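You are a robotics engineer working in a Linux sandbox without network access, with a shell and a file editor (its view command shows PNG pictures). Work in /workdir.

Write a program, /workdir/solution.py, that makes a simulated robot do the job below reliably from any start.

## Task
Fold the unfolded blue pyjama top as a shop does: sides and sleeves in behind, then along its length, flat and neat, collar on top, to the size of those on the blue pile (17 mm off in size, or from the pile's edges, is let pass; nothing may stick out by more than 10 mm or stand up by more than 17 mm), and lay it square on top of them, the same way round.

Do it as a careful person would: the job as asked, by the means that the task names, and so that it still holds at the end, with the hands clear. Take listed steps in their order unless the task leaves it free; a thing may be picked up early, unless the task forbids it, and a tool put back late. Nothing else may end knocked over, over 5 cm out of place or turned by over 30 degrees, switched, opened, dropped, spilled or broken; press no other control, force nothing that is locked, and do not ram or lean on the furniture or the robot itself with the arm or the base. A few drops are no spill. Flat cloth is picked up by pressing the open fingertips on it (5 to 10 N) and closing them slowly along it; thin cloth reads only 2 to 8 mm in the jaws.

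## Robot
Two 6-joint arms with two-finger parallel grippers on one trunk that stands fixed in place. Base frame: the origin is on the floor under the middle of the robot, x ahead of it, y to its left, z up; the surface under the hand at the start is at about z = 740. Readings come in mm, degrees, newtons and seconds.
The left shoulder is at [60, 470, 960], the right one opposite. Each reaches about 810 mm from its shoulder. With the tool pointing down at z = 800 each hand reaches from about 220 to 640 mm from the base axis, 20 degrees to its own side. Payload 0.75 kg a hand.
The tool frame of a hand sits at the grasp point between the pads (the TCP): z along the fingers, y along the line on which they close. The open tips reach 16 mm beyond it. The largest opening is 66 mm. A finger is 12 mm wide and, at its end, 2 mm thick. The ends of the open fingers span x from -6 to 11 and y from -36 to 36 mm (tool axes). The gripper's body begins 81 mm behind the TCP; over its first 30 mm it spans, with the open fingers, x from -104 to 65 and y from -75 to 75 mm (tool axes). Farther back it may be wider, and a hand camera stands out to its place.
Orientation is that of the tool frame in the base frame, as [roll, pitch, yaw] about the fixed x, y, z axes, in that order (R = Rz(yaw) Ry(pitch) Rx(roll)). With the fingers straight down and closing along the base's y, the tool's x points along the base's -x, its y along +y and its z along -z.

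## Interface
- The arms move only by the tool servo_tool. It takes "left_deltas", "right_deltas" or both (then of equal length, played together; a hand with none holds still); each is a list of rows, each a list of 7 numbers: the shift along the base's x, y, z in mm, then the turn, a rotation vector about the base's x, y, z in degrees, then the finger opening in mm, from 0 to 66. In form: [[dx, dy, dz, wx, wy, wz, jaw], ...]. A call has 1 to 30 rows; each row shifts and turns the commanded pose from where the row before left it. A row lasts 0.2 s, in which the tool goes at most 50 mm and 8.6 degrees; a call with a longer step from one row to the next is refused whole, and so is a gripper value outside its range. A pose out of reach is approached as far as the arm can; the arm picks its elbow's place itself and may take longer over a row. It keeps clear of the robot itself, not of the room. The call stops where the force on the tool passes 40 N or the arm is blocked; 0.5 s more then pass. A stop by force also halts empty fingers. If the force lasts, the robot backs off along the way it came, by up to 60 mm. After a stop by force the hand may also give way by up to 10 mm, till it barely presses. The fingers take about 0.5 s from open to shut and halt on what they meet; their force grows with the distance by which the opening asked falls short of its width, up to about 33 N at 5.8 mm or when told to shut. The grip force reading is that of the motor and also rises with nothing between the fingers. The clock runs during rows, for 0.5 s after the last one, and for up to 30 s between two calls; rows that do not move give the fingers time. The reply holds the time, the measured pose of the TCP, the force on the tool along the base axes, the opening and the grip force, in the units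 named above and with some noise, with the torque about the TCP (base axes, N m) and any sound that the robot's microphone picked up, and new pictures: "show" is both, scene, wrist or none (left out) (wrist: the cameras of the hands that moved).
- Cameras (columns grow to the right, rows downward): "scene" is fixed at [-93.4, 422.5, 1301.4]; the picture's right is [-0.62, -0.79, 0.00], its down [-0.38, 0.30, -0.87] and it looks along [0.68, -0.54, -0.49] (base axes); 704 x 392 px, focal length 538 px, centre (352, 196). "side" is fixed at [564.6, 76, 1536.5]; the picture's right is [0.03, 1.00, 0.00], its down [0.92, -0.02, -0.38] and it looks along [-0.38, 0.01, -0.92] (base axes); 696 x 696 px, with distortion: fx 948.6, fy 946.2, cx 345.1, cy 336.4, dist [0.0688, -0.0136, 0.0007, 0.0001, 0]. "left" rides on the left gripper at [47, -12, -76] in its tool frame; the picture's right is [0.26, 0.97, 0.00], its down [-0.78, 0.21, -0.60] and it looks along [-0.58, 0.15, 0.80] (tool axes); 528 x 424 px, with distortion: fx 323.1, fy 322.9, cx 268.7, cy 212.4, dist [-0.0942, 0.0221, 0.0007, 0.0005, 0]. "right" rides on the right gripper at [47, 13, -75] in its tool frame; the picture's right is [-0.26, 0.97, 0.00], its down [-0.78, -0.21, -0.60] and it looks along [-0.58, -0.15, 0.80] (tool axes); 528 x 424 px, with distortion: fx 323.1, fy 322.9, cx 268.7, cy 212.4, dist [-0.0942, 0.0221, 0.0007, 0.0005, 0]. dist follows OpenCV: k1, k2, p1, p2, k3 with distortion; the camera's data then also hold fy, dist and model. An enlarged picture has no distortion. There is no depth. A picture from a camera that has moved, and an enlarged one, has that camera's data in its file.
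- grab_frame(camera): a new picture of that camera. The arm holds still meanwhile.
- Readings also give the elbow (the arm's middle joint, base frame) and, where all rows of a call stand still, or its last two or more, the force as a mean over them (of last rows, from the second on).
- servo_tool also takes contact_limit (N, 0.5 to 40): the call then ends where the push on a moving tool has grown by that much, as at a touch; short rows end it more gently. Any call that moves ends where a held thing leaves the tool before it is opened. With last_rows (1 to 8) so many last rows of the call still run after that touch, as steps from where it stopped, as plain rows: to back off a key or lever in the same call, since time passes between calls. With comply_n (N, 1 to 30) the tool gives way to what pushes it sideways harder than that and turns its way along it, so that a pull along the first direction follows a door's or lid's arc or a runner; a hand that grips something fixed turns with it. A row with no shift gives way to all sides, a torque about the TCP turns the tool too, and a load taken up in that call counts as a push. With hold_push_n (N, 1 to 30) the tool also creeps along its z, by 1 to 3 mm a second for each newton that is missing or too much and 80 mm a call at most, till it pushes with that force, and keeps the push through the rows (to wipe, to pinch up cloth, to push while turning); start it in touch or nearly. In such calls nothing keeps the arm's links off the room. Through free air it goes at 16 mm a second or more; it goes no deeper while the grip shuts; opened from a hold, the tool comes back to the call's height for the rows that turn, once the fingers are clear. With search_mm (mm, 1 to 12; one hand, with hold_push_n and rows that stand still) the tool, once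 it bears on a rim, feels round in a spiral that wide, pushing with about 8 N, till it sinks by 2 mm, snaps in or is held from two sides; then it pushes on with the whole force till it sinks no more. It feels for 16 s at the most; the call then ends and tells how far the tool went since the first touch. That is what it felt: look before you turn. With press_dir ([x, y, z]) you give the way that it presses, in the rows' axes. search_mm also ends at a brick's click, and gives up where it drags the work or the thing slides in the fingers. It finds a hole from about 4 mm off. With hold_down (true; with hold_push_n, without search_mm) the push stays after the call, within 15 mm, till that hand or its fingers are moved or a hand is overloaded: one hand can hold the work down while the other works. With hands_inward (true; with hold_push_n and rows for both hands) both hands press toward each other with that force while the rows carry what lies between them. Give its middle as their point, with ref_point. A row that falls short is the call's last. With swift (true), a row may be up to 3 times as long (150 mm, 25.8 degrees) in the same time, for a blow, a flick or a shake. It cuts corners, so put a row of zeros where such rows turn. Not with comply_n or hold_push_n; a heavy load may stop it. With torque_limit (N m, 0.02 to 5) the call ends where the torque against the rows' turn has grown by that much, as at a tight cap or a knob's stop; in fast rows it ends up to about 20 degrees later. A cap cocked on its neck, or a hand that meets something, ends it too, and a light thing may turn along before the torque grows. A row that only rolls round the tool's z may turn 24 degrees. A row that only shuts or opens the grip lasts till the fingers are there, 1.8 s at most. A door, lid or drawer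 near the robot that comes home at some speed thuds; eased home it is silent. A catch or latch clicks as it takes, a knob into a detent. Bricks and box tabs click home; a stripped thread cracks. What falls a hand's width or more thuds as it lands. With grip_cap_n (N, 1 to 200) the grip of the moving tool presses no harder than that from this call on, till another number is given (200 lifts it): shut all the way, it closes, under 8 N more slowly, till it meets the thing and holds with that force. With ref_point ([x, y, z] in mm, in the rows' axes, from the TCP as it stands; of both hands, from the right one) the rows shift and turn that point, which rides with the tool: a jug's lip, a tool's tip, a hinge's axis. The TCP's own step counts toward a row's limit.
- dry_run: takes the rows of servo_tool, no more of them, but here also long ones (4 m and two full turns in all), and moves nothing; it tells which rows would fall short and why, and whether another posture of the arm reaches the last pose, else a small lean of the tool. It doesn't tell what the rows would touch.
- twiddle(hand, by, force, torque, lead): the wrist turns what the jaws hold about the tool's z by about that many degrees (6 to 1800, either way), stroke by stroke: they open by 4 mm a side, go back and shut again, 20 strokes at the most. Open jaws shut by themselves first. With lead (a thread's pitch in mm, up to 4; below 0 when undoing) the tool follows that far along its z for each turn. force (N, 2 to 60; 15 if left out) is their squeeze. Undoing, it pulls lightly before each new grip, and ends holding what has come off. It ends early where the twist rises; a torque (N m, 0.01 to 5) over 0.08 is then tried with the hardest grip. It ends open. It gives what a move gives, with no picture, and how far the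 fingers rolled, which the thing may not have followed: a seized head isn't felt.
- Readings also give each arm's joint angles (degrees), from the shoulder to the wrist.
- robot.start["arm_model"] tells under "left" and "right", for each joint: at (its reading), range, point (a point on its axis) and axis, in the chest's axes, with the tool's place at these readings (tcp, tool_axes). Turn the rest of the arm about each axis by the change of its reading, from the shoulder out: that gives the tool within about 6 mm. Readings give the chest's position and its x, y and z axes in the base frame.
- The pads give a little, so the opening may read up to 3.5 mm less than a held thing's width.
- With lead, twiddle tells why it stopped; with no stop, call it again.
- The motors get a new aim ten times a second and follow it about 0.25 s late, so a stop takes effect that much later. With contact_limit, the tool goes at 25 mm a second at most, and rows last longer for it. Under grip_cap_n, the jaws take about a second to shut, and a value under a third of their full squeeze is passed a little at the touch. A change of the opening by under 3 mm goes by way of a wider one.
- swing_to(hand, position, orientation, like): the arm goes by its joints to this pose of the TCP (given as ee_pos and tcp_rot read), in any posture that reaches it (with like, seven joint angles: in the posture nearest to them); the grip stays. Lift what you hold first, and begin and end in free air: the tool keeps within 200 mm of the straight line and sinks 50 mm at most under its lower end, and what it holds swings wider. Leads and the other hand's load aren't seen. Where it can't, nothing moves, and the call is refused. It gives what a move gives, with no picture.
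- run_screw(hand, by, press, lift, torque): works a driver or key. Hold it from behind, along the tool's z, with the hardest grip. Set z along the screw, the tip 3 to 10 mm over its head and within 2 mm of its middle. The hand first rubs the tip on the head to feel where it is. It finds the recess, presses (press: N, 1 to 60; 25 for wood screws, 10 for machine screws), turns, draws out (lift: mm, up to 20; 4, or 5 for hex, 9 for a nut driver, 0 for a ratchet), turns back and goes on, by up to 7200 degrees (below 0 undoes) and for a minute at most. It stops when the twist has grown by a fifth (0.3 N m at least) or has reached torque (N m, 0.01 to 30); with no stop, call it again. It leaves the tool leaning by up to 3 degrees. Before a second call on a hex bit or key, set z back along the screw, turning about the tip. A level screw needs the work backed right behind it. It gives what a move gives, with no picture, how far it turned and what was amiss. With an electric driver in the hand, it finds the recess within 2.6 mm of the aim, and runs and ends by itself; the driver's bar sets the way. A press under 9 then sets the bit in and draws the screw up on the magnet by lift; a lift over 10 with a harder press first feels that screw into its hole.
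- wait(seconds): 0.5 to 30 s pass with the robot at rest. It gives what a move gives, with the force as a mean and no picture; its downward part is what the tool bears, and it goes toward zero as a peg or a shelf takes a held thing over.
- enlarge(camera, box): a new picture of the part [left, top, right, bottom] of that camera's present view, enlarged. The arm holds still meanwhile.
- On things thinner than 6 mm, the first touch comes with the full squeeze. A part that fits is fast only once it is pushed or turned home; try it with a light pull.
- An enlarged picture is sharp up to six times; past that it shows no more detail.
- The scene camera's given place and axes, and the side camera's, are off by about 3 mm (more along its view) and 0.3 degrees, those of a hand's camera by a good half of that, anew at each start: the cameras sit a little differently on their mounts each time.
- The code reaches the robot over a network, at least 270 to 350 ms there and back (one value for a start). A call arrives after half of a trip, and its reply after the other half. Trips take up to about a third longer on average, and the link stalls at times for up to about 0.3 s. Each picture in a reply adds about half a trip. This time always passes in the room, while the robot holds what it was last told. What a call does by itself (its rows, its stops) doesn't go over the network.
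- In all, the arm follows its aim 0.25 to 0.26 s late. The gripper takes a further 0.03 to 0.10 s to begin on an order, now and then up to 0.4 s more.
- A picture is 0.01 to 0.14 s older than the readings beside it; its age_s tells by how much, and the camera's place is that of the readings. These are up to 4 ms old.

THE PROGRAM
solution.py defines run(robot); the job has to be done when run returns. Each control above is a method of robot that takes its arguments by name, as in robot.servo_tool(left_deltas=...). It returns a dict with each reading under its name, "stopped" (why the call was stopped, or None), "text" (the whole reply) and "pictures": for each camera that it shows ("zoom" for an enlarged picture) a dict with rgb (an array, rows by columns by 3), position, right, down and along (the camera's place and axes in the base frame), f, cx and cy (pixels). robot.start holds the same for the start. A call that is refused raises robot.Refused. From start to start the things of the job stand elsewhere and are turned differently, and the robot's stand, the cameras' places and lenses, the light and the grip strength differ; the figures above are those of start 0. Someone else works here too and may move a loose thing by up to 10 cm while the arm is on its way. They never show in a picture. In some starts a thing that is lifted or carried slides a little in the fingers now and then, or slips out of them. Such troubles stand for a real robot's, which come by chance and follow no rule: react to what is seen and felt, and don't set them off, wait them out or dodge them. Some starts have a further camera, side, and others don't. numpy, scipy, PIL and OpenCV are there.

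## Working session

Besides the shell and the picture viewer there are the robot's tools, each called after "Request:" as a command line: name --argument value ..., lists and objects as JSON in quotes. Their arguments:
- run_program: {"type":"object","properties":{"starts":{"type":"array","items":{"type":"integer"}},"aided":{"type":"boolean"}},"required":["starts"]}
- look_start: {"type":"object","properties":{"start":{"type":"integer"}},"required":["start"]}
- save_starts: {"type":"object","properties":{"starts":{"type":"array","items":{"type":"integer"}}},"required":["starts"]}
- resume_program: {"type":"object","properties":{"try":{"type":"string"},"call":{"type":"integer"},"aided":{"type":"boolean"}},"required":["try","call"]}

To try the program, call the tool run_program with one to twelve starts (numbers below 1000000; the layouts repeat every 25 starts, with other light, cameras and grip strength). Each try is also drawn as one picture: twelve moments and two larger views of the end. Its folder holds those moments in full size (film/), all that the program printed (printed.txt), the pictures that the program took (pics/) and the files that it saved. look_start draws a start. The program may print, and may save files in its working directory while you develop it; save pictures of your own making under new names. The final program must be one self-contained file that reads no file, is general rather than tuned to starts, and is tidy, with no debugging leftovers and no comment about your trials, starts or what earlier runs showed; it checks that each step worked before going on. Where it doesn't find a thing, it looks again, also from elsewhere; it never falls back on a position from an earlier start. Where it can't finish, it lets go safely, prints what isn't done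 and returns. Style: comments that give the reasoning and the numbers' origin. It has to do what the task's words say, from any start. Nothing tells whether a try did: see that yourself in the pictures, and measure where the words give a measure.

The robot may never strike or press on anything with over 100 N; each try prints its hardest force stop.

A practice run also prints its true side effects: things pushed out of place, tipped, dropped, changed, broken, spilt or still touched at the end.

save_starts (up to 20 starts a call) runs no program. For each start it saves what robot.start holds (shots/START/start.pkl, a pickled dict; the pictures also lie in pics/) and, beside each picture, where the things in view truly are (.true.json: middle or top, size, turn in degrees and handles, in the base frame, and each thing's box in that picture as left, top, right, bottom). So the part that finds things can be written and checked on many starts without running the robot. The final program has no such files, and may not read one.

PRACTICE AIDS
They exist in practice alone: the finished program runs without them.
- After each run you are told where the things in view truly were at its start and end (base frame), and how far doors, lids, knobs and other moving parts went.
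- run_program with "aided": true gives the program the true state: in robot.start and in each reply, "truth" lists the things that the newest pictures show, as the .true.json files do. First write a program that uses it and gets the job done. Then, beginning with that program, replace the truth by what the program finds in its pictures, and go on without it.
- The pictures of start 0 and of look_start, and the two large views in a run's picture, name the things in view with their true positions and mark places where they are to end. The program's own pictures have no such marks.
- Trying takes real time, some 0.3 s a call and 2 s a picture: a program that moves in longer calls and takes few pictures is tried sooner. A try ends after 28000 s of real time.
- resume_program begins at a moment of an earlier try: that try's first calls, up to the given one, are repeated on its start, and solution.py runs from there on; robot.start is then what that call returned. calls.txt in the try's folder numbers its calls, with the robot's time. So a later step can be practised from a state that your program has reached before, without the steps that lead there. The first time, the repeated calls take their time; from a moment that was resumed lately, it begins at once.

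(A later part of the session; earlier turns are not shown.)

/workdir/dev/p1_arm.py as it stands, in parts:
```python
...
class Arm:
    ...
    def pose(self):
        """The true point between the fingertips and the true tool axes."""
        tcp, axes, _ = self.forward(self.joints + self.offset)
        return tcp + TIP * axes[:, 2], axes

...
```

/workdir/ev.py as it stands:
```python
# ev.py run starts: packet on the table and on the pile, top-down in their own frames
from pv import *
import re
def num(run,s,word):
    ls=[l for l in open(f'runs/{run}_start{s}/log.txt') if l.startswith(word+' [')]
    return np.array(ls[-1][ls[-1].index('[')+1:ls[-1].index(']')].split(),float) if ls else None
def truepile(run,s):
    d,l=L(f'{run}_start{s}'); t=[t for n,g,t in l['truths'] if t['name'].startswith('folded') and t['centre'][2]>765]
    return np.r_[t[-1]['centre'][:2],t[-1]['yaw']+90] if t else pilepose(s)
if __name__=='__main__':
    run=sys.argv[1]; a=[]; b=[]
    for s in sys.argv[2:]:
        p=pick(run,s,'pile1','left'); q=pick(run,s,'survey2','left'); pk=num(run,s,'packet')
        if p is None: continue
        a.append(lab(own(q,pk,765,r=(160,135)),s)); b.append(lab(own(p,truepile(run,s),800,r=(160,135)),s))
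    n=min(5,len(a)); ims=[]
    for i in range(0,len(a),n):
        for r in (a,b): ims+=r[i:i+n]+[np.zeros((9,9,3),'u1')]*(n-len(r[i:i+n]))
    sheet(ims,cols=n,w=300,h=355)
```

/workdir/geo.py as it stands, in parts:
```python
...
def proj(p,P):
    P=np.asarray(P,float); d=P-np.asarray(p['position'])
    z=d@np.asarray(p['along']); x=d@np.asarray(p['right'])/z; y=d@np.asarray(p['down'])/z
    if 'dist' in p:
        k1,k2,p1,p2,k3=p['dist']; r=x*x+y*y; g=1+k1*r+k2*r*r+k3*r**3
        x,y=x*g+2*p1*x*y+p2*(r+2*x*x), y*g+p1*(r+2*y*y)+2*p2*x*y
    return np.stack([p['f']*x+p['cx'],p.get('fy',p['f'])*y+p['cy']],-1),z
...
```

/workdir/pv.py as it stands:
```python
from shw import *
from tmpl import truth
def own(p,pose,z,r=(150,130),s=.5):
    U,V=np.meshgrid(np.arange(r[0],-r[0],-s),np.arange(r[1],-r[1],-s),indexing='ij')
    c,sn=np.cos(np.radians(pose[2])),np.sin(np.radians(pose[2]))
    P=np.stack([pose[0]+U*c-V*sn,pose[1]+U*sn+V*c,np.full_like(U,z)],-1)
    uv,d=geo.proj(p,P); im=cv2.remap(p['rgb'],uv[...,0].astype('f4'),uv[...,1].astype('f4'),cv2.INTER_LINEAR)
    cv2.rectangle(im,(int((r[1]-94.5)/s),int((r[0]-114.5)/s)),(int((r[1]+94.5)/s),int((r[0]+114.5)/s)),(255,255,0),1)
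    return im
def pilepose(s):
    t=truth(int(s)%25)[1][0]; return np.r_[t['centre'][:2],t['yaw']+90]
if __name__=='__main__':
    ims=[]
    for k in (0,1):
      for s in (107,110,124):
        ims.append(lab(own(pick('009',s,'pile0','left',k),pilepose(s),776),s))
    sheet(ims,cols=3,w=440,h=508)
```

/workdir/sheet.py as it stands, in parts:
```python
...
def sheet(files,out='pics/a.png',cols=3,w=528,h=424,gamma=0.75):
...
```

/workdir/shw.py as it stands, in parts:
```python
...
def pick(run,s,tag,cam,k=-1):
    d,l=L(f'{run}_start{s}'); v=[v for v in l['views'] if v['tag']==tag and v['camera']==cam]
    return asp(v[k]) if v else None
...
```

Request:
run_program --starts '[500,501,502,507,508,510,512,514,516,519,520,523]' --aided true

```text
start 500: the program ran to its end; ended at 132 s after 59 calls; force stops 0; side effects: none; picture: runs/019_start500/film.png
truly, at the start (base frame, mm): unfolded blue pyjama top middle [436.0, 49.0, 742.0], its own corners (two of the hem, then the upper outer ends) [[648.0, 240.0, 742.0], [684.0, -91.0, 742.0], [349.0, -214.0, 743.0], [295.0, 288.0, 743.0]], the middle of its top edge [234.0, 27.0, 742.0], 100% lying open; folded blue pyjama top middle [361.0, 475.0, 771.0], turned -84.0 degrees; folded blue pyjama top middle [361.0, 482.0, 750.0], turned -87.0 degrees
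truly, at the end (base frame, mm): unfolded blue pyjama top middle [350.0, 478.0, 795.0], its own corners (two of the hem, then the upper outer ends) [[413.0, 559.0, 794.0], [435.0, 404.0, 787.0], [368.0, 528.0, 803.0], [394.0, 564.0, 807.0]], the middle of its top edge [462.0, 495.0, 783.0], 29% lying open; folded blue pyjama top middle [361.0, 475.0, 771.0], turned -84.0 degrees; folded blue pyjama top middle [361.0, 482.0, 750.0], turned -87.0 degrees; parcel leaflet middle [642.0, 520.0, 873.0], turned 90.0 degrees
truly, parts that move: small brown box left top flap turns from 90 (shut) to 0 (open) degrees: 0 at the start, 0 to 0 on the way, 0 at the end; small brown box front top flap turns from 90 (shut) to 0 (open) degrees: 0 at the start, 0 to 0 on the way, 0 at the end; small brown box back top flap turns from 90 (shut) to 0 (open) degrees: 0 at the start, 0 to 0 on the way, 0 at the end; small brown box right top flap turns from 90 (shut) to 0 (open) degrees: -0 at the start, -0 to -0 on the way, -0 at the end; small brown box left wall turns from 90 (shut) to 0 (open) degrees: 2 at the start, 2 to 2 on the way, 2 at the end; small brown box back wall turns from 90 (shut) to 0 (open) degrees: 178 at the start, 178 to 178 on the way, 178 at the end

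start 501: the program ran to its end; ended at 133 s after 59 calls; force stops 0; side effects: none; picture: runs/019_start501/film.png
truly, at the start (base frame, mm): unfolded blue pyjama top middle [436.0, -68.0, 742.0], its own corners (two of the hem, then the upper outer ends) [[628.0, 142.0, 742.0], [697.0, -183.0, 742.0], [376.0, -339.0, 743.0], [273.0, 154.0, 742.0]], the middle of its top edge [238.0, -110.0, 742.0], 100% lying open; folded blue pyjama top middle [328.0, 397.0, 771.0], turned -67.0 degrees; folded blue pyjama top middle [325.0, 400.0, 750.0], turned -70.0 degrees; parcel leaflet middle [591.0, 420.0, 873.0], turned 90.0 degrees
truly, at the end (base frame, mm): unfolded blue pyjama top middle [318.0, 392.0, 795.0], its own corners (two of the hem, then the upper outer ends) [[362.0, 499.0, 785.0], [420.0, 339.0, 788.0], [399.0, 355.0, 795.0], [374.0, 446.0, 790.0]], the middle of its top edge [419.0, 437.0, 783.0], 30% lying open; folded blue pyjama top middle [328.0, 397.0, 771.0], turned -67.0 degrees; folded blue pyjama top middle [325.0, 400.0, 750.0], turned -70.0 degrees; parcel leaflet middle [591.0, 420.0, 873.0], turned 90.0 degrees; small brown box back top flap middle [822.0, 92.0, 754.0], turned to 0.0 degrees (shut 90.0, open 0.0); small brown box right top flap middle [826.0, 120.0, 747.0], turned to -0.0 degrees (shut 90.0, open 0.0); pink baby slipper middle [815.0, 265.0, 763.0], turned -86.0 degrees; small brown box front top flap middle [822.0, -52.0, 745.0], turned to 0.0 degrees (shut 90.0, open 0.0); small brown box left top flap middle [826.0, -80.0, 751.0], turned to 0.0 degrees (shut 90.0, open 0.0)
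truly, parts that move: small brown box back top flap turns from 90 (shut) to 0 (open) degrees: 0 at the start, 0 to 0 on the way, 0 at the end; small brown box right top flap turns from 90 (shut) to 0 (open) degrees: -0 at the start, -0 to -0 on the way, -0 at the end; small brown box left top flap turns from 90 (shut) to 0 (open) degrees: 0 at the start, 0 to 0 on the way, 0 at the end; small brown box front top flap turns from 90 (shut) to 0 (open) degrees: 0 at the start, 0 to 0 on the way, 0 at the end; small brown box left wall turns from 90 (shut) to 0 (open) degrees: 2 at the start, 2 to 2 on the way, 2 at the end; small brown box back wall turns from 90 (shut) to 0 (open) degrees: 178 at the start, 178 to 178 on the way, 178 at the end; small brown box right wall turns from 90 (shut) to 0 (open) degrees: 2 at the start, 2 to 2 on the way, 2 at the end

start 502: the program ran to its end; ended at 129 s after 59 calls; force stops 0; side effects: none; picture: runs/019_start502/film.png
truly, at the start (base frame, mm): unfolded blue pyjama top middle [437.0, -27.0, 742.0], its own corners (two of the hem, then the upper outer ends) [[647.0, 166.0, 742.0], [687.0, -164.0, 742.0], [354.0, -291.0, 743.0], [292.0, 210.0, 743.0]], the middle of its top edge [236.0, -52.0, 742.0], 100% lying open; folded blue pyjama top middle [332.0, 406.0, 771.0], turned -115.0 degrees; folded blue pyjama top middle [330.0, 415.0, 750.0], turned -118.0 degrees; parcel leaflet middle [591.0, 470.0, 873.0], turned 90.0 degrees
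truly, at the end (base frame, mm): unfolded blue pyjama top middle [330.0, 419.0, 797.0], its own corners (two of the hem, then the upper outer ends) [[425.0, 457.0, 787.0], [371.0, 323.0, 788.0], [397.0, 372.0, 789.0], [381.0, 435.0, 786.0]], the middle of its top edge [428.0, 376.0, 783.0], 27% lying open; folded blue pyjama top middle [332.0, 406.0, 771.0], turned -115.0 degrees; folded blue pyjama top middle [330.0, 415.0, 750.0], turned -118.0 degrees; parcel leaflet middle [591.0, 470.0, 873.0], turned 90.0 degrees; small brown box back top flap middle [822.0, 142.0, 754.0], turned to 0.0 degrees (shut 90.0, open 0.0); small brown box front top flap middle [822.0, -3.0, 745.0], turned to 0.0 degrees (shut 90.0, open 0.0); small brown box right top flap middle [826.0, 170.0, 747.0], turned to -0.0 degrees (shut 90.0, open 0.0); small brown box left top flap middle [826.0, -30.0, 751.0], turned to 0.0 degrees (shut 90.0, open 0.0)
truly, parts that move: small brown box back top flap turns from 90 (shut) to 0 (open) degrees: 0 at the start, 0 to 0 on the way, 0 at the end; small brown box right top flap turns from 90 (shut) to 0 (open) degrees: -0 at the start, -0 to -0 on the way, -0 at the end; small brown box front top flap turns from 90 (shut) to 0 (open) degrees: 0 at the start, 0 to 0 on the way, 0 at the end; small brown box left top flap turns from 90 (shut) to 0 (open) degrees: 0 at the start, 0 to 0 on the way, 0 at the end; small brown box back wall turns from 90 (shut) to 0 (open) degrees: 178 at the start, 178 to 178 on the way, 178 at the end; small brown box right wall turns from 90 (shut) to 0 (open) degrees: 2 at the start, 2 to 2 on the way, 2 at the end

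start 507: the program ran to its end; ended at 134 s after 59 calls; force stops 0; side effects: none; picture: runs/019_start507/film.png
truly, at the start (base frame, mm): unfolded blue pyjama top middle [420.0, -24.0, 742.0], its own corners (two of the hem, then the upper outer ends) [[613.0, 186.0, 742.0], [680.0, -141.0, 742.0], [359.0, -295.0, 743.0], [256.0, 199.0, 743.0]], the middle of its top edge [221.0, -65.0, 742.0], 100% lying open; folded blue pyjama top middle [326.0, 400.0, 771.0], turned -75.0 degrees; folded blue pyjama top middle [325.0, 409.0, 750.0], turned -78.0 degrees
truly, at the end (base frame, mm): unfolded blue pyjama top middle [317.0, 397.0, 795.0], its own corners (two of the hem, then the upper outer ends) [[368.0, 483.0, 787.0], [402.0, 327.0, 782.0], [374.0, 423.0, 787.0], [369.0, 478.0, 802.0]], the middle of its top edge [428.0, 429.0, 783.0], 30% lying open; folded blue pyjama top middle [324.0, 413.0, 771.0], turned -77.0 degrees; folded blue pyjama top middle [324.0, 413.0, 750.0], turned -78.0 degrees; parcel leaflet middle [591.0, 470.0, 873.0], turned 90.0 degrees; small brown box back top flap middle [822.0, 142.0, 754.0], turned to 0.0 degrees (shut 90.0, open 0.0); small brown box right top flap middle [826.0, 170.0, 747.0], turned to -0.0 degrees (shut 90.0, open 0.0); small brown box front top flap middle [822.0, -3.0, 745.0], turned to 0.0 degrees (shut 90.0, open 0.0); small brown box left top flap middle [826.0, -30.0, 751.0], turned to 0.0 degrees (shut 90.0, open 0.0)
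truly, parts that move: small brown box back top flap turns from 90 (shut) to 0 (open) degrees: 0 at the start, 0 to 0 on the way, 0 at the end; small brown box right top flap turns from 90 (shut) to 0 (open) degrees: -0 at the start, -0 to -0 on the way, -0 at the end; small brown box front top flap turns from 90 (shut) to 0 (open) degrees: 0 at the start, 0 to 0 on the way, 0 at the end; small brown box left top flap turns from 90 (shut) to 0 (open) degrees: 0 at the start, 0 to 0 on the way, 0 at the end; small brown box left wall turns from 90 (shut) to 0 (open) degrees: 2 at the start, 2 to 2 on the way, 2 at the end; small brown box back wall turns from 90 (shut) to 0 (open) degrees: 178 at the start, 178 to 178 on the way, 178 at the end; small brown box right wall turns from 90 (shut) to 0 (open) degrees: 2 at the start, 2 to 2 on the way, 2 at the end

start 508: the program ran to its end; ended at 134 s after 59 calls; force stops 0; side effects: none; picture: runs/019_start508/film.png
truly, at the start (base frame, mm): unfolded blue pyjama top middle [429.0, -53.0, 742.0], its own corners (two of the hem, then the upper outer ends) [[643.0, 136.0, 742.0], [676.0, -195.0, 742.0], [341.0, -315.0, 743.0], [289.0, 187.0, 743.0]], the middle of its top edge [227.0, -73.0, 742.0], 100% lying open; folded blue pyjama top middle [386.0, 369.0, 771.0], turned -97.0 degrees; folded blue pyjama top middle [385.0, 366.0, 750.0], turned -100.0 degrees; parcel leaflet middle [641.0, 420.0, 873.0], turned 90.0 degrees
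truly, at the end (base frame, mm): unfolded blue pyjama top middle [390.0, 356.0, 793.0], its own corners (two of the hem, then the upper outer ends) [[467.0, 413.0, 788.0], [445.0, 267.0, 770.0], [451.0, 365.0, 787.0], [444.0, 387.0, 789.0]], the middle of its top edge [506.0, 361.0, 774.0], 30% lying open; folded blue pyjama top middle [388.0, 377.0, 771.0], turned -96.0 degrees; folded blue pyjama top middle [385.0, 370.0, 750.0], turned -99.0 degrees; parcel leaflet middle [641.0, 420.0, 873.0], turned 90.0 degrees; small brown box back top flap middle [872.0, 92.0, 754.0], turned to 0.0 degrees (shut 90.0, open 0.0); small brown box right top flap middle [876.0, 120.0, 747.0], turned to -0.0 degrees (shut 90.0, open 0.0)
truly, parts that move: small brown box back top flap turns from 90 (shut) to 0 (open) degrees: 0 at the start, 0 to 0 on the way, 0 at the end; small brown box right top flap turns from 90 (shut) to 0 (open) degrees: -0 at the start, -0 to -0 on the way, -0 at the end; small brown box back wall turns from 90 (shut) to 0 (open) degrees: 178 at the start, 178 to 178 on the way, 178 at the end; small brown box right wall turns from 90 (shut) to 0 (open) degrees: 2 at the start, 2 to 2 on the way, 2 at the end; small brown box front top flap turns from 90 (shut) to 0 (open) degrees: 0 at the start, 0 to 0 on the way, 0 at the end; small brown box left top flap turns from 90 (shut) to 0 (open) degrees: 0 at the start, 0 to 0 on the way, 0 at the end

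start 510: the program ran to its end; ended at 131 s after 60 calls; force stops 0; side effects: none; picture: runs/019_start510/film.png
truly, at the start (base frame, mm): unfolded blue pyjama top middle [407.0, -57.0, 742.0], its own corners (two of the hem, then the upper outer ends) [[639.0, 109.0, 742.0], [638.0, -224.0, 742.0], [291.0, -309.0, 743.0], [293.0, 195.0, 743.0]], the middle of its top edge [204.0, -57.0, 742.0], 100% lying open; folded blue pyjama top middle [343.0, 382.0, 771.0], turned -89.0 degrees; folded blue pyjama top middle [342.0, 385.0, 750.0], turned -92.0 degrees
truly, at the end (base frame, mm): unfolded blue pyjama top middle [335.0, 389.0, 797.0], its own corners (two of the hem, then the upper outer ends) [[410.0, 461.0, 787.0], [410.0, 311.0, 787.0], [402.0, 322.0, 797.0], [380.0, 471.0, 807.0]], the middle of its top edge [446.0, 396.0, 783.0], 27% lying open; folded blue pyjama top middle [343.0, 382.0, 771.0], turned -89.0 degrees; folded blue pyjama top middle [342.0, 385.0, 750.0], turned -92.0 degrees; parcel leaflet middle [591.0, 470.0, 873.0], turned 90.0 degrees; small brown box back top flap middle [822.0, 142.0, 754.0], turned to 0.0 degrees (shut 90.0, open 0.0); small brown box right top flap middle [826.0, 170.0, 747.0], turned to -0.0 degrees (shut 90.0, open 0.0)
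truly, parts that move: small brown box back top flap turns from 90 (shut) to 0 (open) degrees: 0 at the start, 0 to 0 on the way, 0 at the end; small brown box right top flap turns from 90 (shut) to 0 (open) degrees: -0 at the start, -0 to -0 on the way, -0 at the end; small brown box front top flap turns from 90 (shut) to 0 (open) degrees: 0 at the start, 0 to 0 on the way, 0 at the end; small brown box left top flap turns from 90 (shut) to 0 (open) degrees: 0 at the start, 0 to 0 on the way, 0 at the end; small brown box back wall turns from 90 (shut) to 0 (open) degrees: 178 at the start, 178 to 178 on the way, 178 at the end; small brown box right wall turns from 90 (shut) to 0 (open) degrees: 2 at the start, 2 to 2 on the way, 2 at the end; small brown box left wall turns from 90 (shut) to 0 (open) degrees: 2 at the start, 2 to 2 on the way, 2 at the end

start 512: the program ran to its end; ended at 133 s after 60 calls; force stops 1, the hardest at 40 N; side effects: none; picture: runs/019_start512/film.png
truly, at the start (base frame, mm): unfolded blue pyjama top middle [409.0, -23.0, 742.0], its own corners (two of the hem, then the upper outer ends) [[626.0, 163.0, 742.0], [654.0, -169.0, 742.0], [315.0, -284.0, 743.0], [273.0, 219.0, 743.0]], the middle of its top edge [207.0, -40.0, 742.0], 100% lying open; folded blue pyjama top middle [327.0, 446.0, 771.0], turned -105.0 degrees; folded blue pyjama top middle [325.0, 448.0, 750.0], turned -107.0 degrees; parcel leaflet middle [591.0, 470.0, 873.0], turned 90.0 degrees
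truly, at the end (base frame, mm): unfolded blue pyjama top middle [370.0, 461.0, 795.0], its own corners (two of the hem, then the upper outer ends) [[452.0, 518.0, 775.0], [422.0, 366.0, 781.0], [424.0, 399.0, 787.0], [442.0, 518.0, 799.0]], the middle of its top edge [469.0, 445.0, 760.0], 26% lying open; folded blue pyjama top middle [329.0, 457.0, 771.0], turned -107.0 degrees; folded blue pyjama top middle [326.0, 451.0, 750.0], turned -107.0 degrees; parcel leaflet middle [591.0, 470.0, 873.0], turned 90.0 degrees; small brown box back top flap middle [822.0, 142.0, 754.0], turned to 0.0 degrees (shut 90.0, open 0.0); small brown box front top flap middle [822.0, -3.0, 745.0], turned to 0.0 degrees (shut 90.0, open 0.0); small brown box right top flap middle [826.0, 170.0, 747.0], turned to -0.0 degrees (shut 90.0, open 0.0); small brown box left top flap middle [826.0, -30.0, 751.0], turned to 0.0 degrees (shut 90.0, open 0.0); pink baby slipper middle [815.0, 314.0, 763.0], turned -86.0 degrees
truly, parts that move: small brown box back top flap turns from 90 (shut) to 0 (open) degrees: 0 at the start, 0 to 0 on the way, 0 at the end; small brown box right top flap turns from 90 (shut) to 0 (open) degrees: -0 at the start, -0 to -0 on the way, -0 at the end; small brown box front top flap turns from 90 (shut) to 0 (open) degrees: 0 at the start, 0 to 0 on the way, 0 at the end; small brown box left top flap turns from 90 (shut) to 0 (open) degrees: 0 at the start, 0 to 0 on the way, 0 at the end; small brown box back wall turns from 90 (shut) to 0 (open) degrees: 178 at the start, 178 to 178 on the way, 178 at the end; small brown box left wall turns from 90 (shut) to 0 (open) degrees: 2 at the start, 2 to 2 on the way, 2 at the end

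start 514: the program ran to its end; ended at 136 s after 59 calls; force stops 0; side effects: none; picture: runs/019_start514/film.png
truly, at the start (base frame, mm): unfolded blue pyjama top middle [474.0, -83.0, 742.0], its own corners (two of the hem, then the upper outer ends) [[715.0, 70.0, 742.0], [695.0, -262.0, 742.0], [345.0, -328.0, 743.0], [374.0, 176.0, 743.0]], the middle of its top edge [271.0, -71.0, 742.0], 100% lying open; folded blue pyjama top middle [348.0, 359.0, 771.0], turned -86.0 degrees; folded blue pyjama top middle [349.0, 364.0, 750.0], turned -88.0 degrees
truly, at the end (base frame, mm): unfolded blue pyjama top middle [342.0, 364.0, 798.0], its own corners (two of the hem, then the upper outer ends) [[408.0, 455.0, 787.0], [430.0, 288.0, 788.0], [383.0, 381.0, 794.0], [378.0, 385.0, 793.0]], the middle of its top edge [449.0, 383.0, 783.0], 28% lying open; folded blue pyjama top middle [348.0, 359.0, 771.0], turned -86.0 degrees; folded blue pyjama top middle [349.0, 364.0, 750.0], turned -88.0 degrees; parcel leaflet middle [641.0, 420.0, 873.0], turned 90.0 degrees; small brown box back top flap middle [872.0, 92.0, 754.0], turned to 0.0 degrees (shut 90.0, open 0.0)
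truly, parts that move: small brown box back top flap turns from 90 (shut) to 0 (open) degrees: 0 at the start, 0 to 0 on the way, 0 at the end; small brown box back wall turns from 90 (shut) to 0 (open) degrees: 178 at the start, 178 to 178 on the way, 178 at the end; small brown box right wall turns from 90 (shut) to 0 (open) degrees: 2 at the start, 2 to 2 on the way, 2 at the end; small brown box front top flap turns from 90 (shut) to 0 (open) degrees: 0 at the start, 0 to 0 on the way, 0 at the end; small brown box right top flap turns from 90 (shut) to 0 (open) degrees: -0 at the start, -0 to -0 on the way, -0 at the end; small brown box left top flap turns from 90 (shut) to 0 (open) degrees: 0 at the start, 0 to 0 on the way, 0 at the end

start 516: the program ran to its end; ended at 132 s after 59 calls; force stops 0; side effects: none; picture: runs/019_start516/film.png
truly, at the start (base frame, mm): unfolded blue pyjama top middle [432.0, 18.0, 742.0], its own corners (two of the hem, then the upper outer ends) [[633.0, 220.0, 742.0], [688.0, -109.0, 742.0], [360.0, -250.0, 743.0], [278.0, 248.0, 743.0]], the middle of its top edge [232.0, -15.0, 742.0], 100% lying open; parcel leaflet middle [592.0, 520.0, 873.0], turned 90.0 degrees; folded blue pyjama top middle [329.0, 463.0, 771.0], turned -109.0 degrees; folded blue pyjama top middle [327.0, 468.0, 750.0], turned -111.0 degrees; pink baby slipper middle [815.0, 364.0, 763.0], turned -86.0 degrees
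truly, at the end (base frame, mm): unfolded blue pyjama top middle [311.0, 457.0, 792.0], its own corners (two of the hem, then the upper outer ends) [[406.0, 499.0, 788.0], [359.0, 365.0, 769.0], [330.0, 350.0, 771.0], [377.0, 526.0, 803.0]], the middle of its top edge [422.0, 431.0, 783.0], 29% lying open; folded blue pyjama top middle [339.0, 485.0, 771.0], turned -111.0 degrees; folded blue pyjama top middle [332.0, 478.0, 750.0], turned -112.0 degrees; parcel leaflet middle [592.0, 520.0, 873.0], turned 90.0 degrees; small brown box front top flap middle [822.0, 47.0, 745.0], turned to 0.0 degrees (shut 90.0, open 0.0); small brown box left top flap middle [826.0, 20.0, 751.0], turned to 0.0 degrees (shut 90.0, open 0.0); small brown box back top flap middle [822.0, 192.0, 754.0], turned to 0.0 degrees (shut 90.0, open 0.0); small brown box right top flap middle [826.0, 220.0, 747.0], turned to -0.0 degrees (shut 90.0, open 0.0)
truly, parts that move: small brown box back top flap turns from 90 (shut) to 0 (open) degrees: 0 at the start, 0 to 0 on the way, 0 at the end; small brown box front top flap turns from 90 (shut) to 0 (open) degrees: 0 at the start, 0 to 0 on the way, 0 at the end; small brown box right top flap turns from 90 (shut) to 0 (open) degrees: -0 at the start, -0 to -0 on the way, -0 at the end; small brown box left top flap turns from 90 (shut) to 0 (open) degrees: 0 at the start, 0 to 0 on the way, 0 at the end; small brown box back wall turns from 90 (shut) to 0 (open) degrees: 178 at the start, 178 to 178 on the way, 178 at the end; small brown box left wall turns from 90 (shut) to 0 (open) degrees: 2 at the start, 2 to 2 on the way, 2 at the end

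start 519: the program ran to its end; ended at 134 s after 59 calls; force stops 0; side effects: none; picture: runs/019_start519/film.png
truly, at the start (base frame, mm): unfolded blue pyjama top middle [441.0, -62.0, 742.0], its own corners (two of the hem, then the upper outer ends) [[645.0, 138.0, 742.0], [695.0, -191.0, 742.0], [366.0, -329.0, 743.0], [289.0, 170.0, 743.0]], the middle of its top edge [241.0, -93.0, 742.0], 100% lying open; folded blue pyjama top middle [394.0, 370.0, 771.0], turned -95.0 degrees; folded blue pyjama top middle [392.0, 369.0, 750.0], turned -98.0 degrees
truly, at the end (base frame, mm): unfolded blue pyjama top middle [379.0, 368.0, 795.0], its own corners (two of the hem, then the upper outer ends) [[467.0, 426.0, 787.0], [438.0, 268.0, 788.0], [426.0, 401.0, 800.0], [451.0, 426.0, 799.0]], the middle of its top edge [490.0, 372.0, 783.0], 30% lying open; folded blue pyjama top middle [394.0, 370.0, 771.0], turned -95.0 degrees; folded blue pyjama top middle [392.0, 369.0, 750.0], turned -98.0 degrees; parcel leaflet middle [641.0, 420.0, 873.0], turned 90.0 degrees; small brown box back top flap middle [872.0, 92.0, 754.0], turned to 0.0 degrees (shut 90.0, open 0.0); small brown box right top flap middle [876.0, 120.0, 747.0], turned to -0.0 degrees (shut 90.0, open 0.0); pink baby slipper middle [865.0, 265.0, 763.0], turned -86.0 degrees; small brown box left top flap middle [876.0, -80.0, 751.0], turned to 0.0 degrees (shut 90.0, open 0.0)
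truly, parts that move: small brown box left top flap turns from 90 (shut) to 0 (open) degrees: 0 at the start, 0 to 0 on the way, 0 at the end; small brown box front top flap turns from 90 (shut) to 0 (open) degrees: 0 at the start, 0 to 0 on the way, 0 at the end; small brown box back top flap turns from 90 (shut) to 0 (open) degrees: 0 at the start, 0 to 0 on the way, 0 at the end; small brown box right top flap turns from 90 (shut) to 0 (open) degrees: -0 at the start, -0 to -0 on the way, -0 at the end; small brown box back wall turns from 90 (shut) to 0 (open) degrees: 178 at the start, 178 to 178 on the way, 178 at the end; small brown box left wall turns from 90 (shut) to 0 (open) degrees: 2 at the start, 2 to 2 on the way, 2 at the end; small brown box right wall turns from 90 (shut) to 0 (open) degrees: 2 at the start, 2 to 2 on the way, 2 at the end

start 520: the program ran to its end; ended at 136 s after 60 calls; force stops 0; side effects: none; picture: runs/019_start520/film.png
truly, at the start (base frame, mm): unfolded blue pyjama top middle [415.0, -1.0, 742.0], its own corners (two of the hem, then the upper outer ends) [[628.0, 189.0, 742.0], [663.0, -142.0, 742.0], [327.0, -264.0, 743.0], [274.0, 238.0, 743.0]], the middle of its top edge [213.0, -22.0, 742.0], 100% lying open; folded blue pyjama top middle [326.0, 378.0, 771.0], turned -93.0 degrees; folded blue pyjama top middle [325.0, 378.0, 750.0], turned -96.0 degrees
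truly, at the end (base frame, mm): unfolded blue pyjama top middle [322.0, 374.0, 797.0], its own corners (two of the hem, then the upper outer ends) [[399.0, 451.0, 788.0], [394.0, 289.0, 788.0], [360.0, 385.0, 793.0], [386.0, 400.0, 787.0]], the middle of its top edge [431.0, 383.0, 783.0], 28% lying open; folded blue pyjama top middle [326.0, 378.0, 771.0], turned -93.0 degrees; folded blue pyjama top middle [325.0, 378.0, 750.0], turned -96.0 degrees; parcel leaflet middle [591.0, 470.0, 873.0], turned 90.0 degrees; small brown box back top flap middle [822.0, 142.0, 754.0], turned to 0.0 degrees (shut 90.0, open 0.0); small brown box front top flap middle [822.0, -3.0, 745.0], turned to 0.0 degrees (shut 90.0, open 0.0); small brown box right top flap middle [826.0, 170.0, 747.0], turned to -0.0 degrees (shut 90.0, open 0.0); small brown box left top flap middle [826.0, -30.0, 751.0], turned to 0.0 degrees (shut 90.0, open 0.0)
truly, parts that move: small brown box back top flap turns from 90 (shut) to 0 (open) degrees: 0 at the start, 0 to 0 on the way, 0 at the end; small brown box right top flap turns from 90 (shut) to 0 (open) degrees: -0 at the start, -0 to -0 on the way, -0 at the end; small brown box front top flap turns from 90 (shut) to 0 (open) degrees: 0 at the start, 0 to 0 on the way, 0 at the end; small brown box left top flap turns from 90 (shut) to 0 (open) degrees: 0 at the start, 0 to 0 on the way, 0 at the end; small brown box left wall turns from 90 (shut) to 0 (open) degrees: 2 at the start, 2 to 2 on the way, 2 at the end; small brown box back wall turns from 90 (shut) to 0 (open) degrees: 178 at the start, 178 to 178 on the way, 178 at the end

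start 523: the program ran to its end; ended at 130 s after 59 calls; force stops 0; side effects: none; picture: runs/019_start523/film.png
truly, at the start (base frame, mm): unfolded blue pyjama top middle [445.0, -57.0, 742.0], its own corners (two of the hem, then the upper outer ends) [[656.0, 135.0, 742.0], [694.0, -196.0, 742.0], [359.0, -321.0, 743.0], [302.0, 181.0, 743.0]], the middle of its top edge [243.0, -80.0, 742.0], 100% lying open; folded blue pyjama top middle [355.0, 349.0, 771.0], turned -87.0 degrees; folded blue pyjama top middle [354.0, 354.0, 750.0], turned -90.0 degrees
truly, at the end (base frame, mm): unfolded blue pyjama top middle [348.0, 345.0, 796.0], its own corners (two of the hem, then the upper outer ends) [[399.0, 407.0, 783.0], [434.0, 258.0, 787.0], [423.0, 299.0, 790.0], [416.0, 388.0, 797.0]], the middle of its top edge [455.0, 372.0, 783.0], 29% lying open; folded blue pyjama top middle [355.0, 350.0, 771.0], turned -87.0 degrees; folded blue pyjama top middle [354.0, 354.0, 750.0], turned -90.0 degrees; parcel leaflet middle [641.0, 420.0, 873.0], turned 90.0 degrees; small brown box back top flap middle [872.0, 92.0, 754.0], turned to 0.0 degrees (shut 90.0, open 0.0)
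truly, parts that move: small brown box left top flap turns from 90 (shut) to 0 (open) degrees: 0 at the start, 0 to 0 on the way, 0 at the end; small brown box front top flap turns from 90 (shut) to 0 (open) degrees: 0 at the start, 0 to 0 on the way, 0 at the end; small brown box back top flap turns from 90 (shut) to 0 (open) degrees: 0 at the start, 0 to 0 on the way, 0 at the end; small brown box right top flap turns from 90 (shut) to 0 (open) degrees: -0 at the start, -0 to -0 on the way, -0 at the end; small brown box back wall turns from 90 (shut) to 0 (open) degrees: 178 at the start, 178 to 178 on the way, 178 at the end; small brown box right wall turns from 90 (shut) to 0 (open) degrees: 2 at the start, 2 to 2 on the way, 2 at the end; small brown box left wall turns from 90 (shut) to 0 (open) degrees: 2 at the start, 2 to 2 on the way, 2 at the end
```

```bash
cd /workdir; python3 st.py 019; grep -n -B2 -A2 -i "stop" runs/019_start512/calls.txt | cut -c1-400 | head -20; tail -32 runs/019_start512/log.txt | grep -v truth | cut -c1-170; python3 ev.py 019 500 501 502 507 508 510 514 519 520 523
```

```text
500 g 2.4,2.7 3.5,4.1 8.9 8.4 | st [-1 94 88 88 89 86 89] | pk 237x188 nk 40,0 top 775 | pl [-2 7 2 229 193] top 826 pile 0
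501 g 2.4,2.4 3.8,4.1 8.1 8.1 | st [2 126 95 92 84 88 87] | pk 232x201 nk 33,8 top 784 | pl [-6 4 -1 228 198] top 827 pile 0
502 g 2.7,2.7 3.8,4.2 12.5 12.2 | st [-1 92 85 89 81 86 92] | pk 231x185 nk 37,7 top 782 | pl [1 8 1 227 190] top 828 pile 0
507 g 2.5,2.9 4.1,4.1 8.6 7.0 | st [0 105 95 92 89 84 90] | pk 215x194 nk -19,-6 top 805 | pl [5 -4 -2 231 199] top 827 pile 13
508 g 2.5,2.5 4.6,3.9 6.5 4.3 | st [0 93 85 89 82 84 91] | pk 214x190 nk -25,4 top 799 | pl [3 -8 1 247 199] top 822 pile 8
510 g 2.4,2.7 3.8,4.3 8.6 7.3 | st [-1 86 83 87 89 84 90] | pk 234x185 nk 37,8 top 784 | pl [-3 3 -5 225 205] top 826 pile 0
512 g 2.4,2.7 3.7,4.8 20.4 10.5 10.5 | st [0 103 92 91 86 85 89] | pk 233x192 nk 38,2 top 777 | pl [0 4 -5 245 199] top 832 pile 11 !! #60 132.7s rt1670 do_job s_back | l [275. 466.5 929.5] e=[3.3 -4.7 -0.5] F=[2.9 -0.1 1
514 g 2.7,2.0 4.1,3.1 7.1 6.8 | st [1 107 92 87 87 91 90] | pk 233x194 nk 29,-0 top 780 | pl [-2 4 0 223 196] top 834 pile 0
516 g 2.5,2.5 3.1,4.2 8.4 7.6 | st [-1 102 88 92 79 83 94] | pk 237x191 nk 36,15 top 784 | pl [-1 -2 0 233 201] top 819 pile 24
519 g 2.2,2.2 3.6,3.6 6.5 5.0 | st [2 115 95 93 78 80 89] | pk 237x200 nk 39,12 top 794 | pl [-6 -4 -2 225 204] top 822 pile 0
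520 g 2.5,2.5 3.6,3.9 8.1 7.0 | st [0 96 92 90 89 90 90] | pk 217x196 nk -2,-6 top 817 | pl [3 -4 0 216 210] top 825 pile 0
523 g 2.2,2.4 3.4,3.8 7.7 7.4 | st [0 106 87 90 83 86 86] | pk 234x194 nk 39,15 top 777 | pl [-5 6 6 227 197] top 829 pile 1
#37 86.2s rt1105 survey survey2 | l [ 331.1  188.2 1018.8] e=[ 1.1 -1.8 -1.2] F=[ 3.  -2.9  0.9] gap=66.0 | r [ 329.5 -190.3 1018.4] e=[-0.5 -0.3 -1.6] F=[3.2 2.4 0.5] ga
packet [450.7 -25.2   0.2 233.2 192.1] 1.0
#39 88.9s rt1110 do_job survey2 | r [ 279.5 -299.4 1002.1] e=[-0.5  0.6  2.1] F=[3.1 1.9 1.4] gap=66.0
#40 91.4s rt1113 look_down_on pile2 | l [ 313.5  428.6 1121.9] e=[ 1.3 -0.7  1.9] F=[-3.6  0.7 -2.5] gap=66.0
pile [315.6 449.  -14.5  -0.2] [0.961038961038961, 0.8129032258064516]
#41 94.2s rt1118 side_view s_table | r [ 396.7 -323.5  772.7] e=[-1.9 -2.9 -2.3] F=[-2.7  0.5  1.5] gap=66.0
#42 97.8s rt1122 hover hover | l [462.7  54.6 860.3] e=[0.3 0.2 4.5] F=[-3.8  4.1 -0.4] gap=66.0
#43 99.2s rt1126 hover hover | l [461.5  55.7 801.8] e=[-1.   1.3  1. ] F=[ 0.6 -0.3  2.2] gap=66.0
#44 101.2s rt1137 close_on down | l [461.9  54.5 752.7] e=[-0.5  0.1  1. ] F=[ 0.5 -1.1  2.7] gap=66.0
#45 104.0s rt1184 close_on press | l [461.9  54.4 743.1] e=[-0.5  0.  -8.7] F=[-3.8  3.6 13.2] gap=66.0
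#46 105.6s rt1215 close_on close | l [462.3  41.5 743.1] e=[  0.3 -12.9   0. ] F=[-1.  -0.2  5. ] gap=20.4 STOP stopped in row 4 (left hand): the force on the tool passed
#47 108.1s rt1268 close_on close | l [463.3  38.6 746.5] e=[ 1.1 -2.8  3.4] F=[-3.2  0.2  7.2] gap=10.5
#48 109.9s rt1309 carry hang | l [474.7  42.4 845.3] e=[12.1 21.5 30.4] F=[-5.1  5.  -0.6] gap=10.5
#50 113.8s rt1418 carry bring | l [307.4 396.3 824.3] e=[  6.9  26.1 -30.6] F=[ 2.7 -1.2 -2.4] gap=10.2
#51 117.1s rt1509 side_view s_bring | r [264.9  95.2 806.3] e=[-0.3 -0.2  6.3] F=[-2.1 -4.1  1.5] gap=66.0
#52 120.2s rt1602 carry lay3 | l [380.2 518.7 808.7] e=[26.9  9.4  4.9] F=[-2.1 -1.6  1. ] gap=10.2
#54 122.6s rt1645 carry open3 | l [384.9 538.4 809.9] e=[26.4  9.7  6.1] F=[-1.9 -0.7  0.6] gap=50.0
#55 124.2s rt1658 carry open3 | l [382.2 544.2 882.5] e=[20.6  3.9  8.7] F=[-0.5 -1.1 -2.2] gap=50.0
#56 126.6s rt1661 look_down_on pile1 | l [ 287.5  441.4 1121.1] e=[-24.7  12.2   1.1] F=[-2.5 -0.3 -2.4] gap=66.0
placed [ -0.1   4.   -5.1 244.7 199.1] cov 0.5632183908045977
#58 128.5s rt1665 side_view s_pile | r [264.5  97.2 803.5] e=[-0.7  1.8  3.5] F=[-1.   0.3  1.8] gap=66.0
#59 130.6s rt1667 side_view s_pile | r [418.3 103.7 803.6] e=[-0.8  1.6  3.6] F=[-5.8 -5.   0.5] gap=66.0
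#60 132.7s rt1670 do_job s_back | l [275.  466.5 929.5] e=[ 3.3 -4.7 -0.5] F=[ 2.9 -0.1  1. ] gap=66.0
```

View /workdir/pics/a.png

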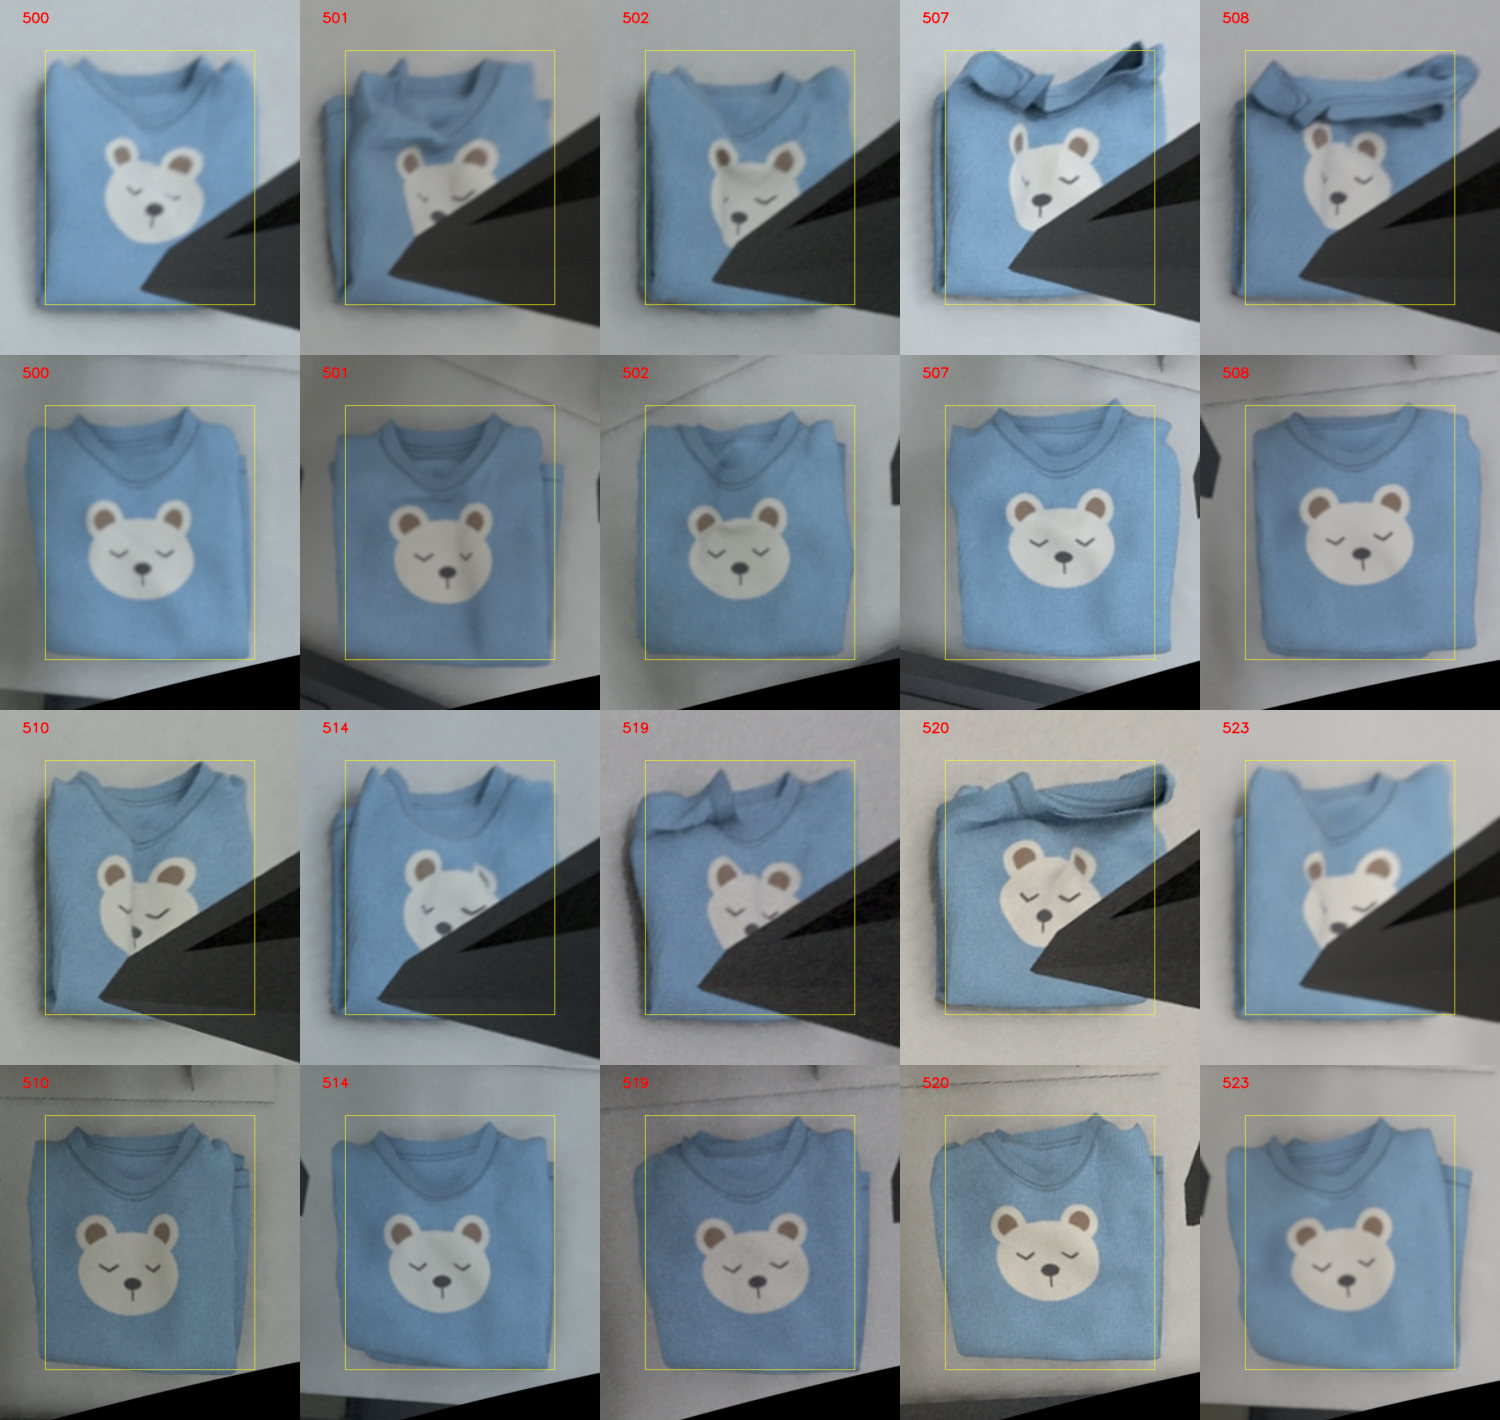

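```bash
cd /workdir; cat > sv.py <<'E'
# sv.py run starts: side views rectified onto the vertical plane through the packet's middle (u across, z up)
from ev import *
def side(p,pose,z0,v=0,r=150,s=.5,h=(-10,75)):
    Z,U=np.meshgrid(np.arange(z0+h[1],z0+h[0],-s),np.arange(-r,r,s),indexing='ij')
    c,sn=np.cos(np.radians(pose[2])),np.sin(np.radians(pose[2]))
    P=np.stack([pose[0]+U*c-v*sn,pose[1]+U*sn+v*c,Z],-1)
    uv,d=geo.proj(p,P); im=cv2.remap(p['rgb'],uv[...,0].astype('f4'),uv[...,1].astype('f4'),cv2.INTER_CUBIC)
    im=np.clip(im.astype('f4')*1.5,0,255).astype('u1')
    for z in (0,21,38): cv2.line(im,(0,int((h[1]-z)/s)),(25,int((h[1]-z)/s)),(255,255,0),1);cv2.line(im,(im.shape[1]-25,int((h[1]-z)/s)),(im.shape[1],int((h[1]-z)/s)),(255,255,0),1)
    return im
if __name__=='__main__':
    run=sys.argv[1]; ims=[]
    for s in sys.argv[2:]:
        ims.append(lab(side(pick(run,s,'s_table','right'),num(run,s,'packet'),740,v=-60),s))
        for k in (0,1): ims.append(side(pick(run,s,'s_pile','right',k),truepile(run,s),782,v=-60))
    sheet(ims,cols=3,w=560,h=159)
E
python3 sv.py 019 500 501 502 510 514 516 519 520 523; for s in 500 501 502 507 510 514 516 519 520 523; do grep -E "close_on (press|close)" runs/019_start$s/log.txt | tail -2 | cut -d'|' -f2 | tr '\n' ' '; echo; done
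```

```text
 l [477.3  72.7 745.6] e=[ 1.3  3.2 -7. ] F=[-6.5  6.7 11.3] gap=60.5  l [474.1  35.6 747.2] e=[ -3.2 -37.1   1.6] F=[ 1.2 -0.6  7.9] gap=8.9 
 l [464.4  34.6 748.7] e=[-0.9 -0.2 -4.7] F=[-4.8  4.7  9.2] gap=60.5  l [463.4  -2.8 748.8] e=[ -1.  -37.3   0.2] F=[ 3.2 -1.   7.7] gap=8.1 
 l [460.7  43.9 747.3] e=[-2.2  0.5 -4.3] F=[-6.7  5.5  7.2] gap=60.4  l [463.9   9.4 748.1] e=[  3.2 -34.5   0.9] F=[-0.4  1.5 10.2] gap=12.5 
 l [456.6  54.7 749. ] e=[-0.7 -1.7 -5.2] F=[-5.5  5.5  9.9] gap=59.9  l [459.5  24.9 747.8] e=[  2.9 -29.8  -1.2] F=[ 0.7  1.4 10. ] gap=8.6 
 l [468.2  31.7 744.9] e=[ 1.3  0.3 -7.8] F=[-8.7  8.4  9.9] gap=60.5  l [468.1  -6.1 747.9] e=[ -0.1 -37.8   3. ] F=[0.6 1.1 5.2] gap=8.6 
 l [474.1  17.  746.9] e=[-1.  -0.2 -4.8] F=[-5.2  5.6 11.9] gap=60.2  l [478.9 -14.5 745.5] e=[  4.8 -31.5  -1.4] F=[ 3.9 -0.5  8. ] gap=7.1 
 l [464.8  62.  747.3] e=[ 0.1 -1.2 -3.7] F=[-5.5  4.4 11.6] gap=50.1  l [463.4  35.4 749.1] e=[ -1.4 -26.6   1.7] F=[2.1 0.6 8.1] gap=8.4 
 l [465.6  46.3 750.5] e=[-0.7 -1.3 -7.1] F=[-4.3  4.7 10.3] gap=63.0  l [473.7  14.3 742.3] e=[  8.1 -32.   -8.1] F=[-1.5  3.2 12. ] gap=6.5 
 l [467.6  72.4 747.5] e=[-1.7  1.3 -5.1] F=[-6.4  6.3  9.9] gap=60.2  l [471.5  38.4 745.8] e=[  3.9 -34.   -1.7] F=[ 2.9 -0.2 12.5] gap=8.1 
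 l [453.5  28.7 748. ] e=[-0.5  0.5 -5.1] F=[-5.   5.6  9.2] gap=60.2  l [448.8  -6.2 747. ] e=[ -4.7 -34.9  -1. ] F=[0.9 0.7 7.7] gap=7.7 
```

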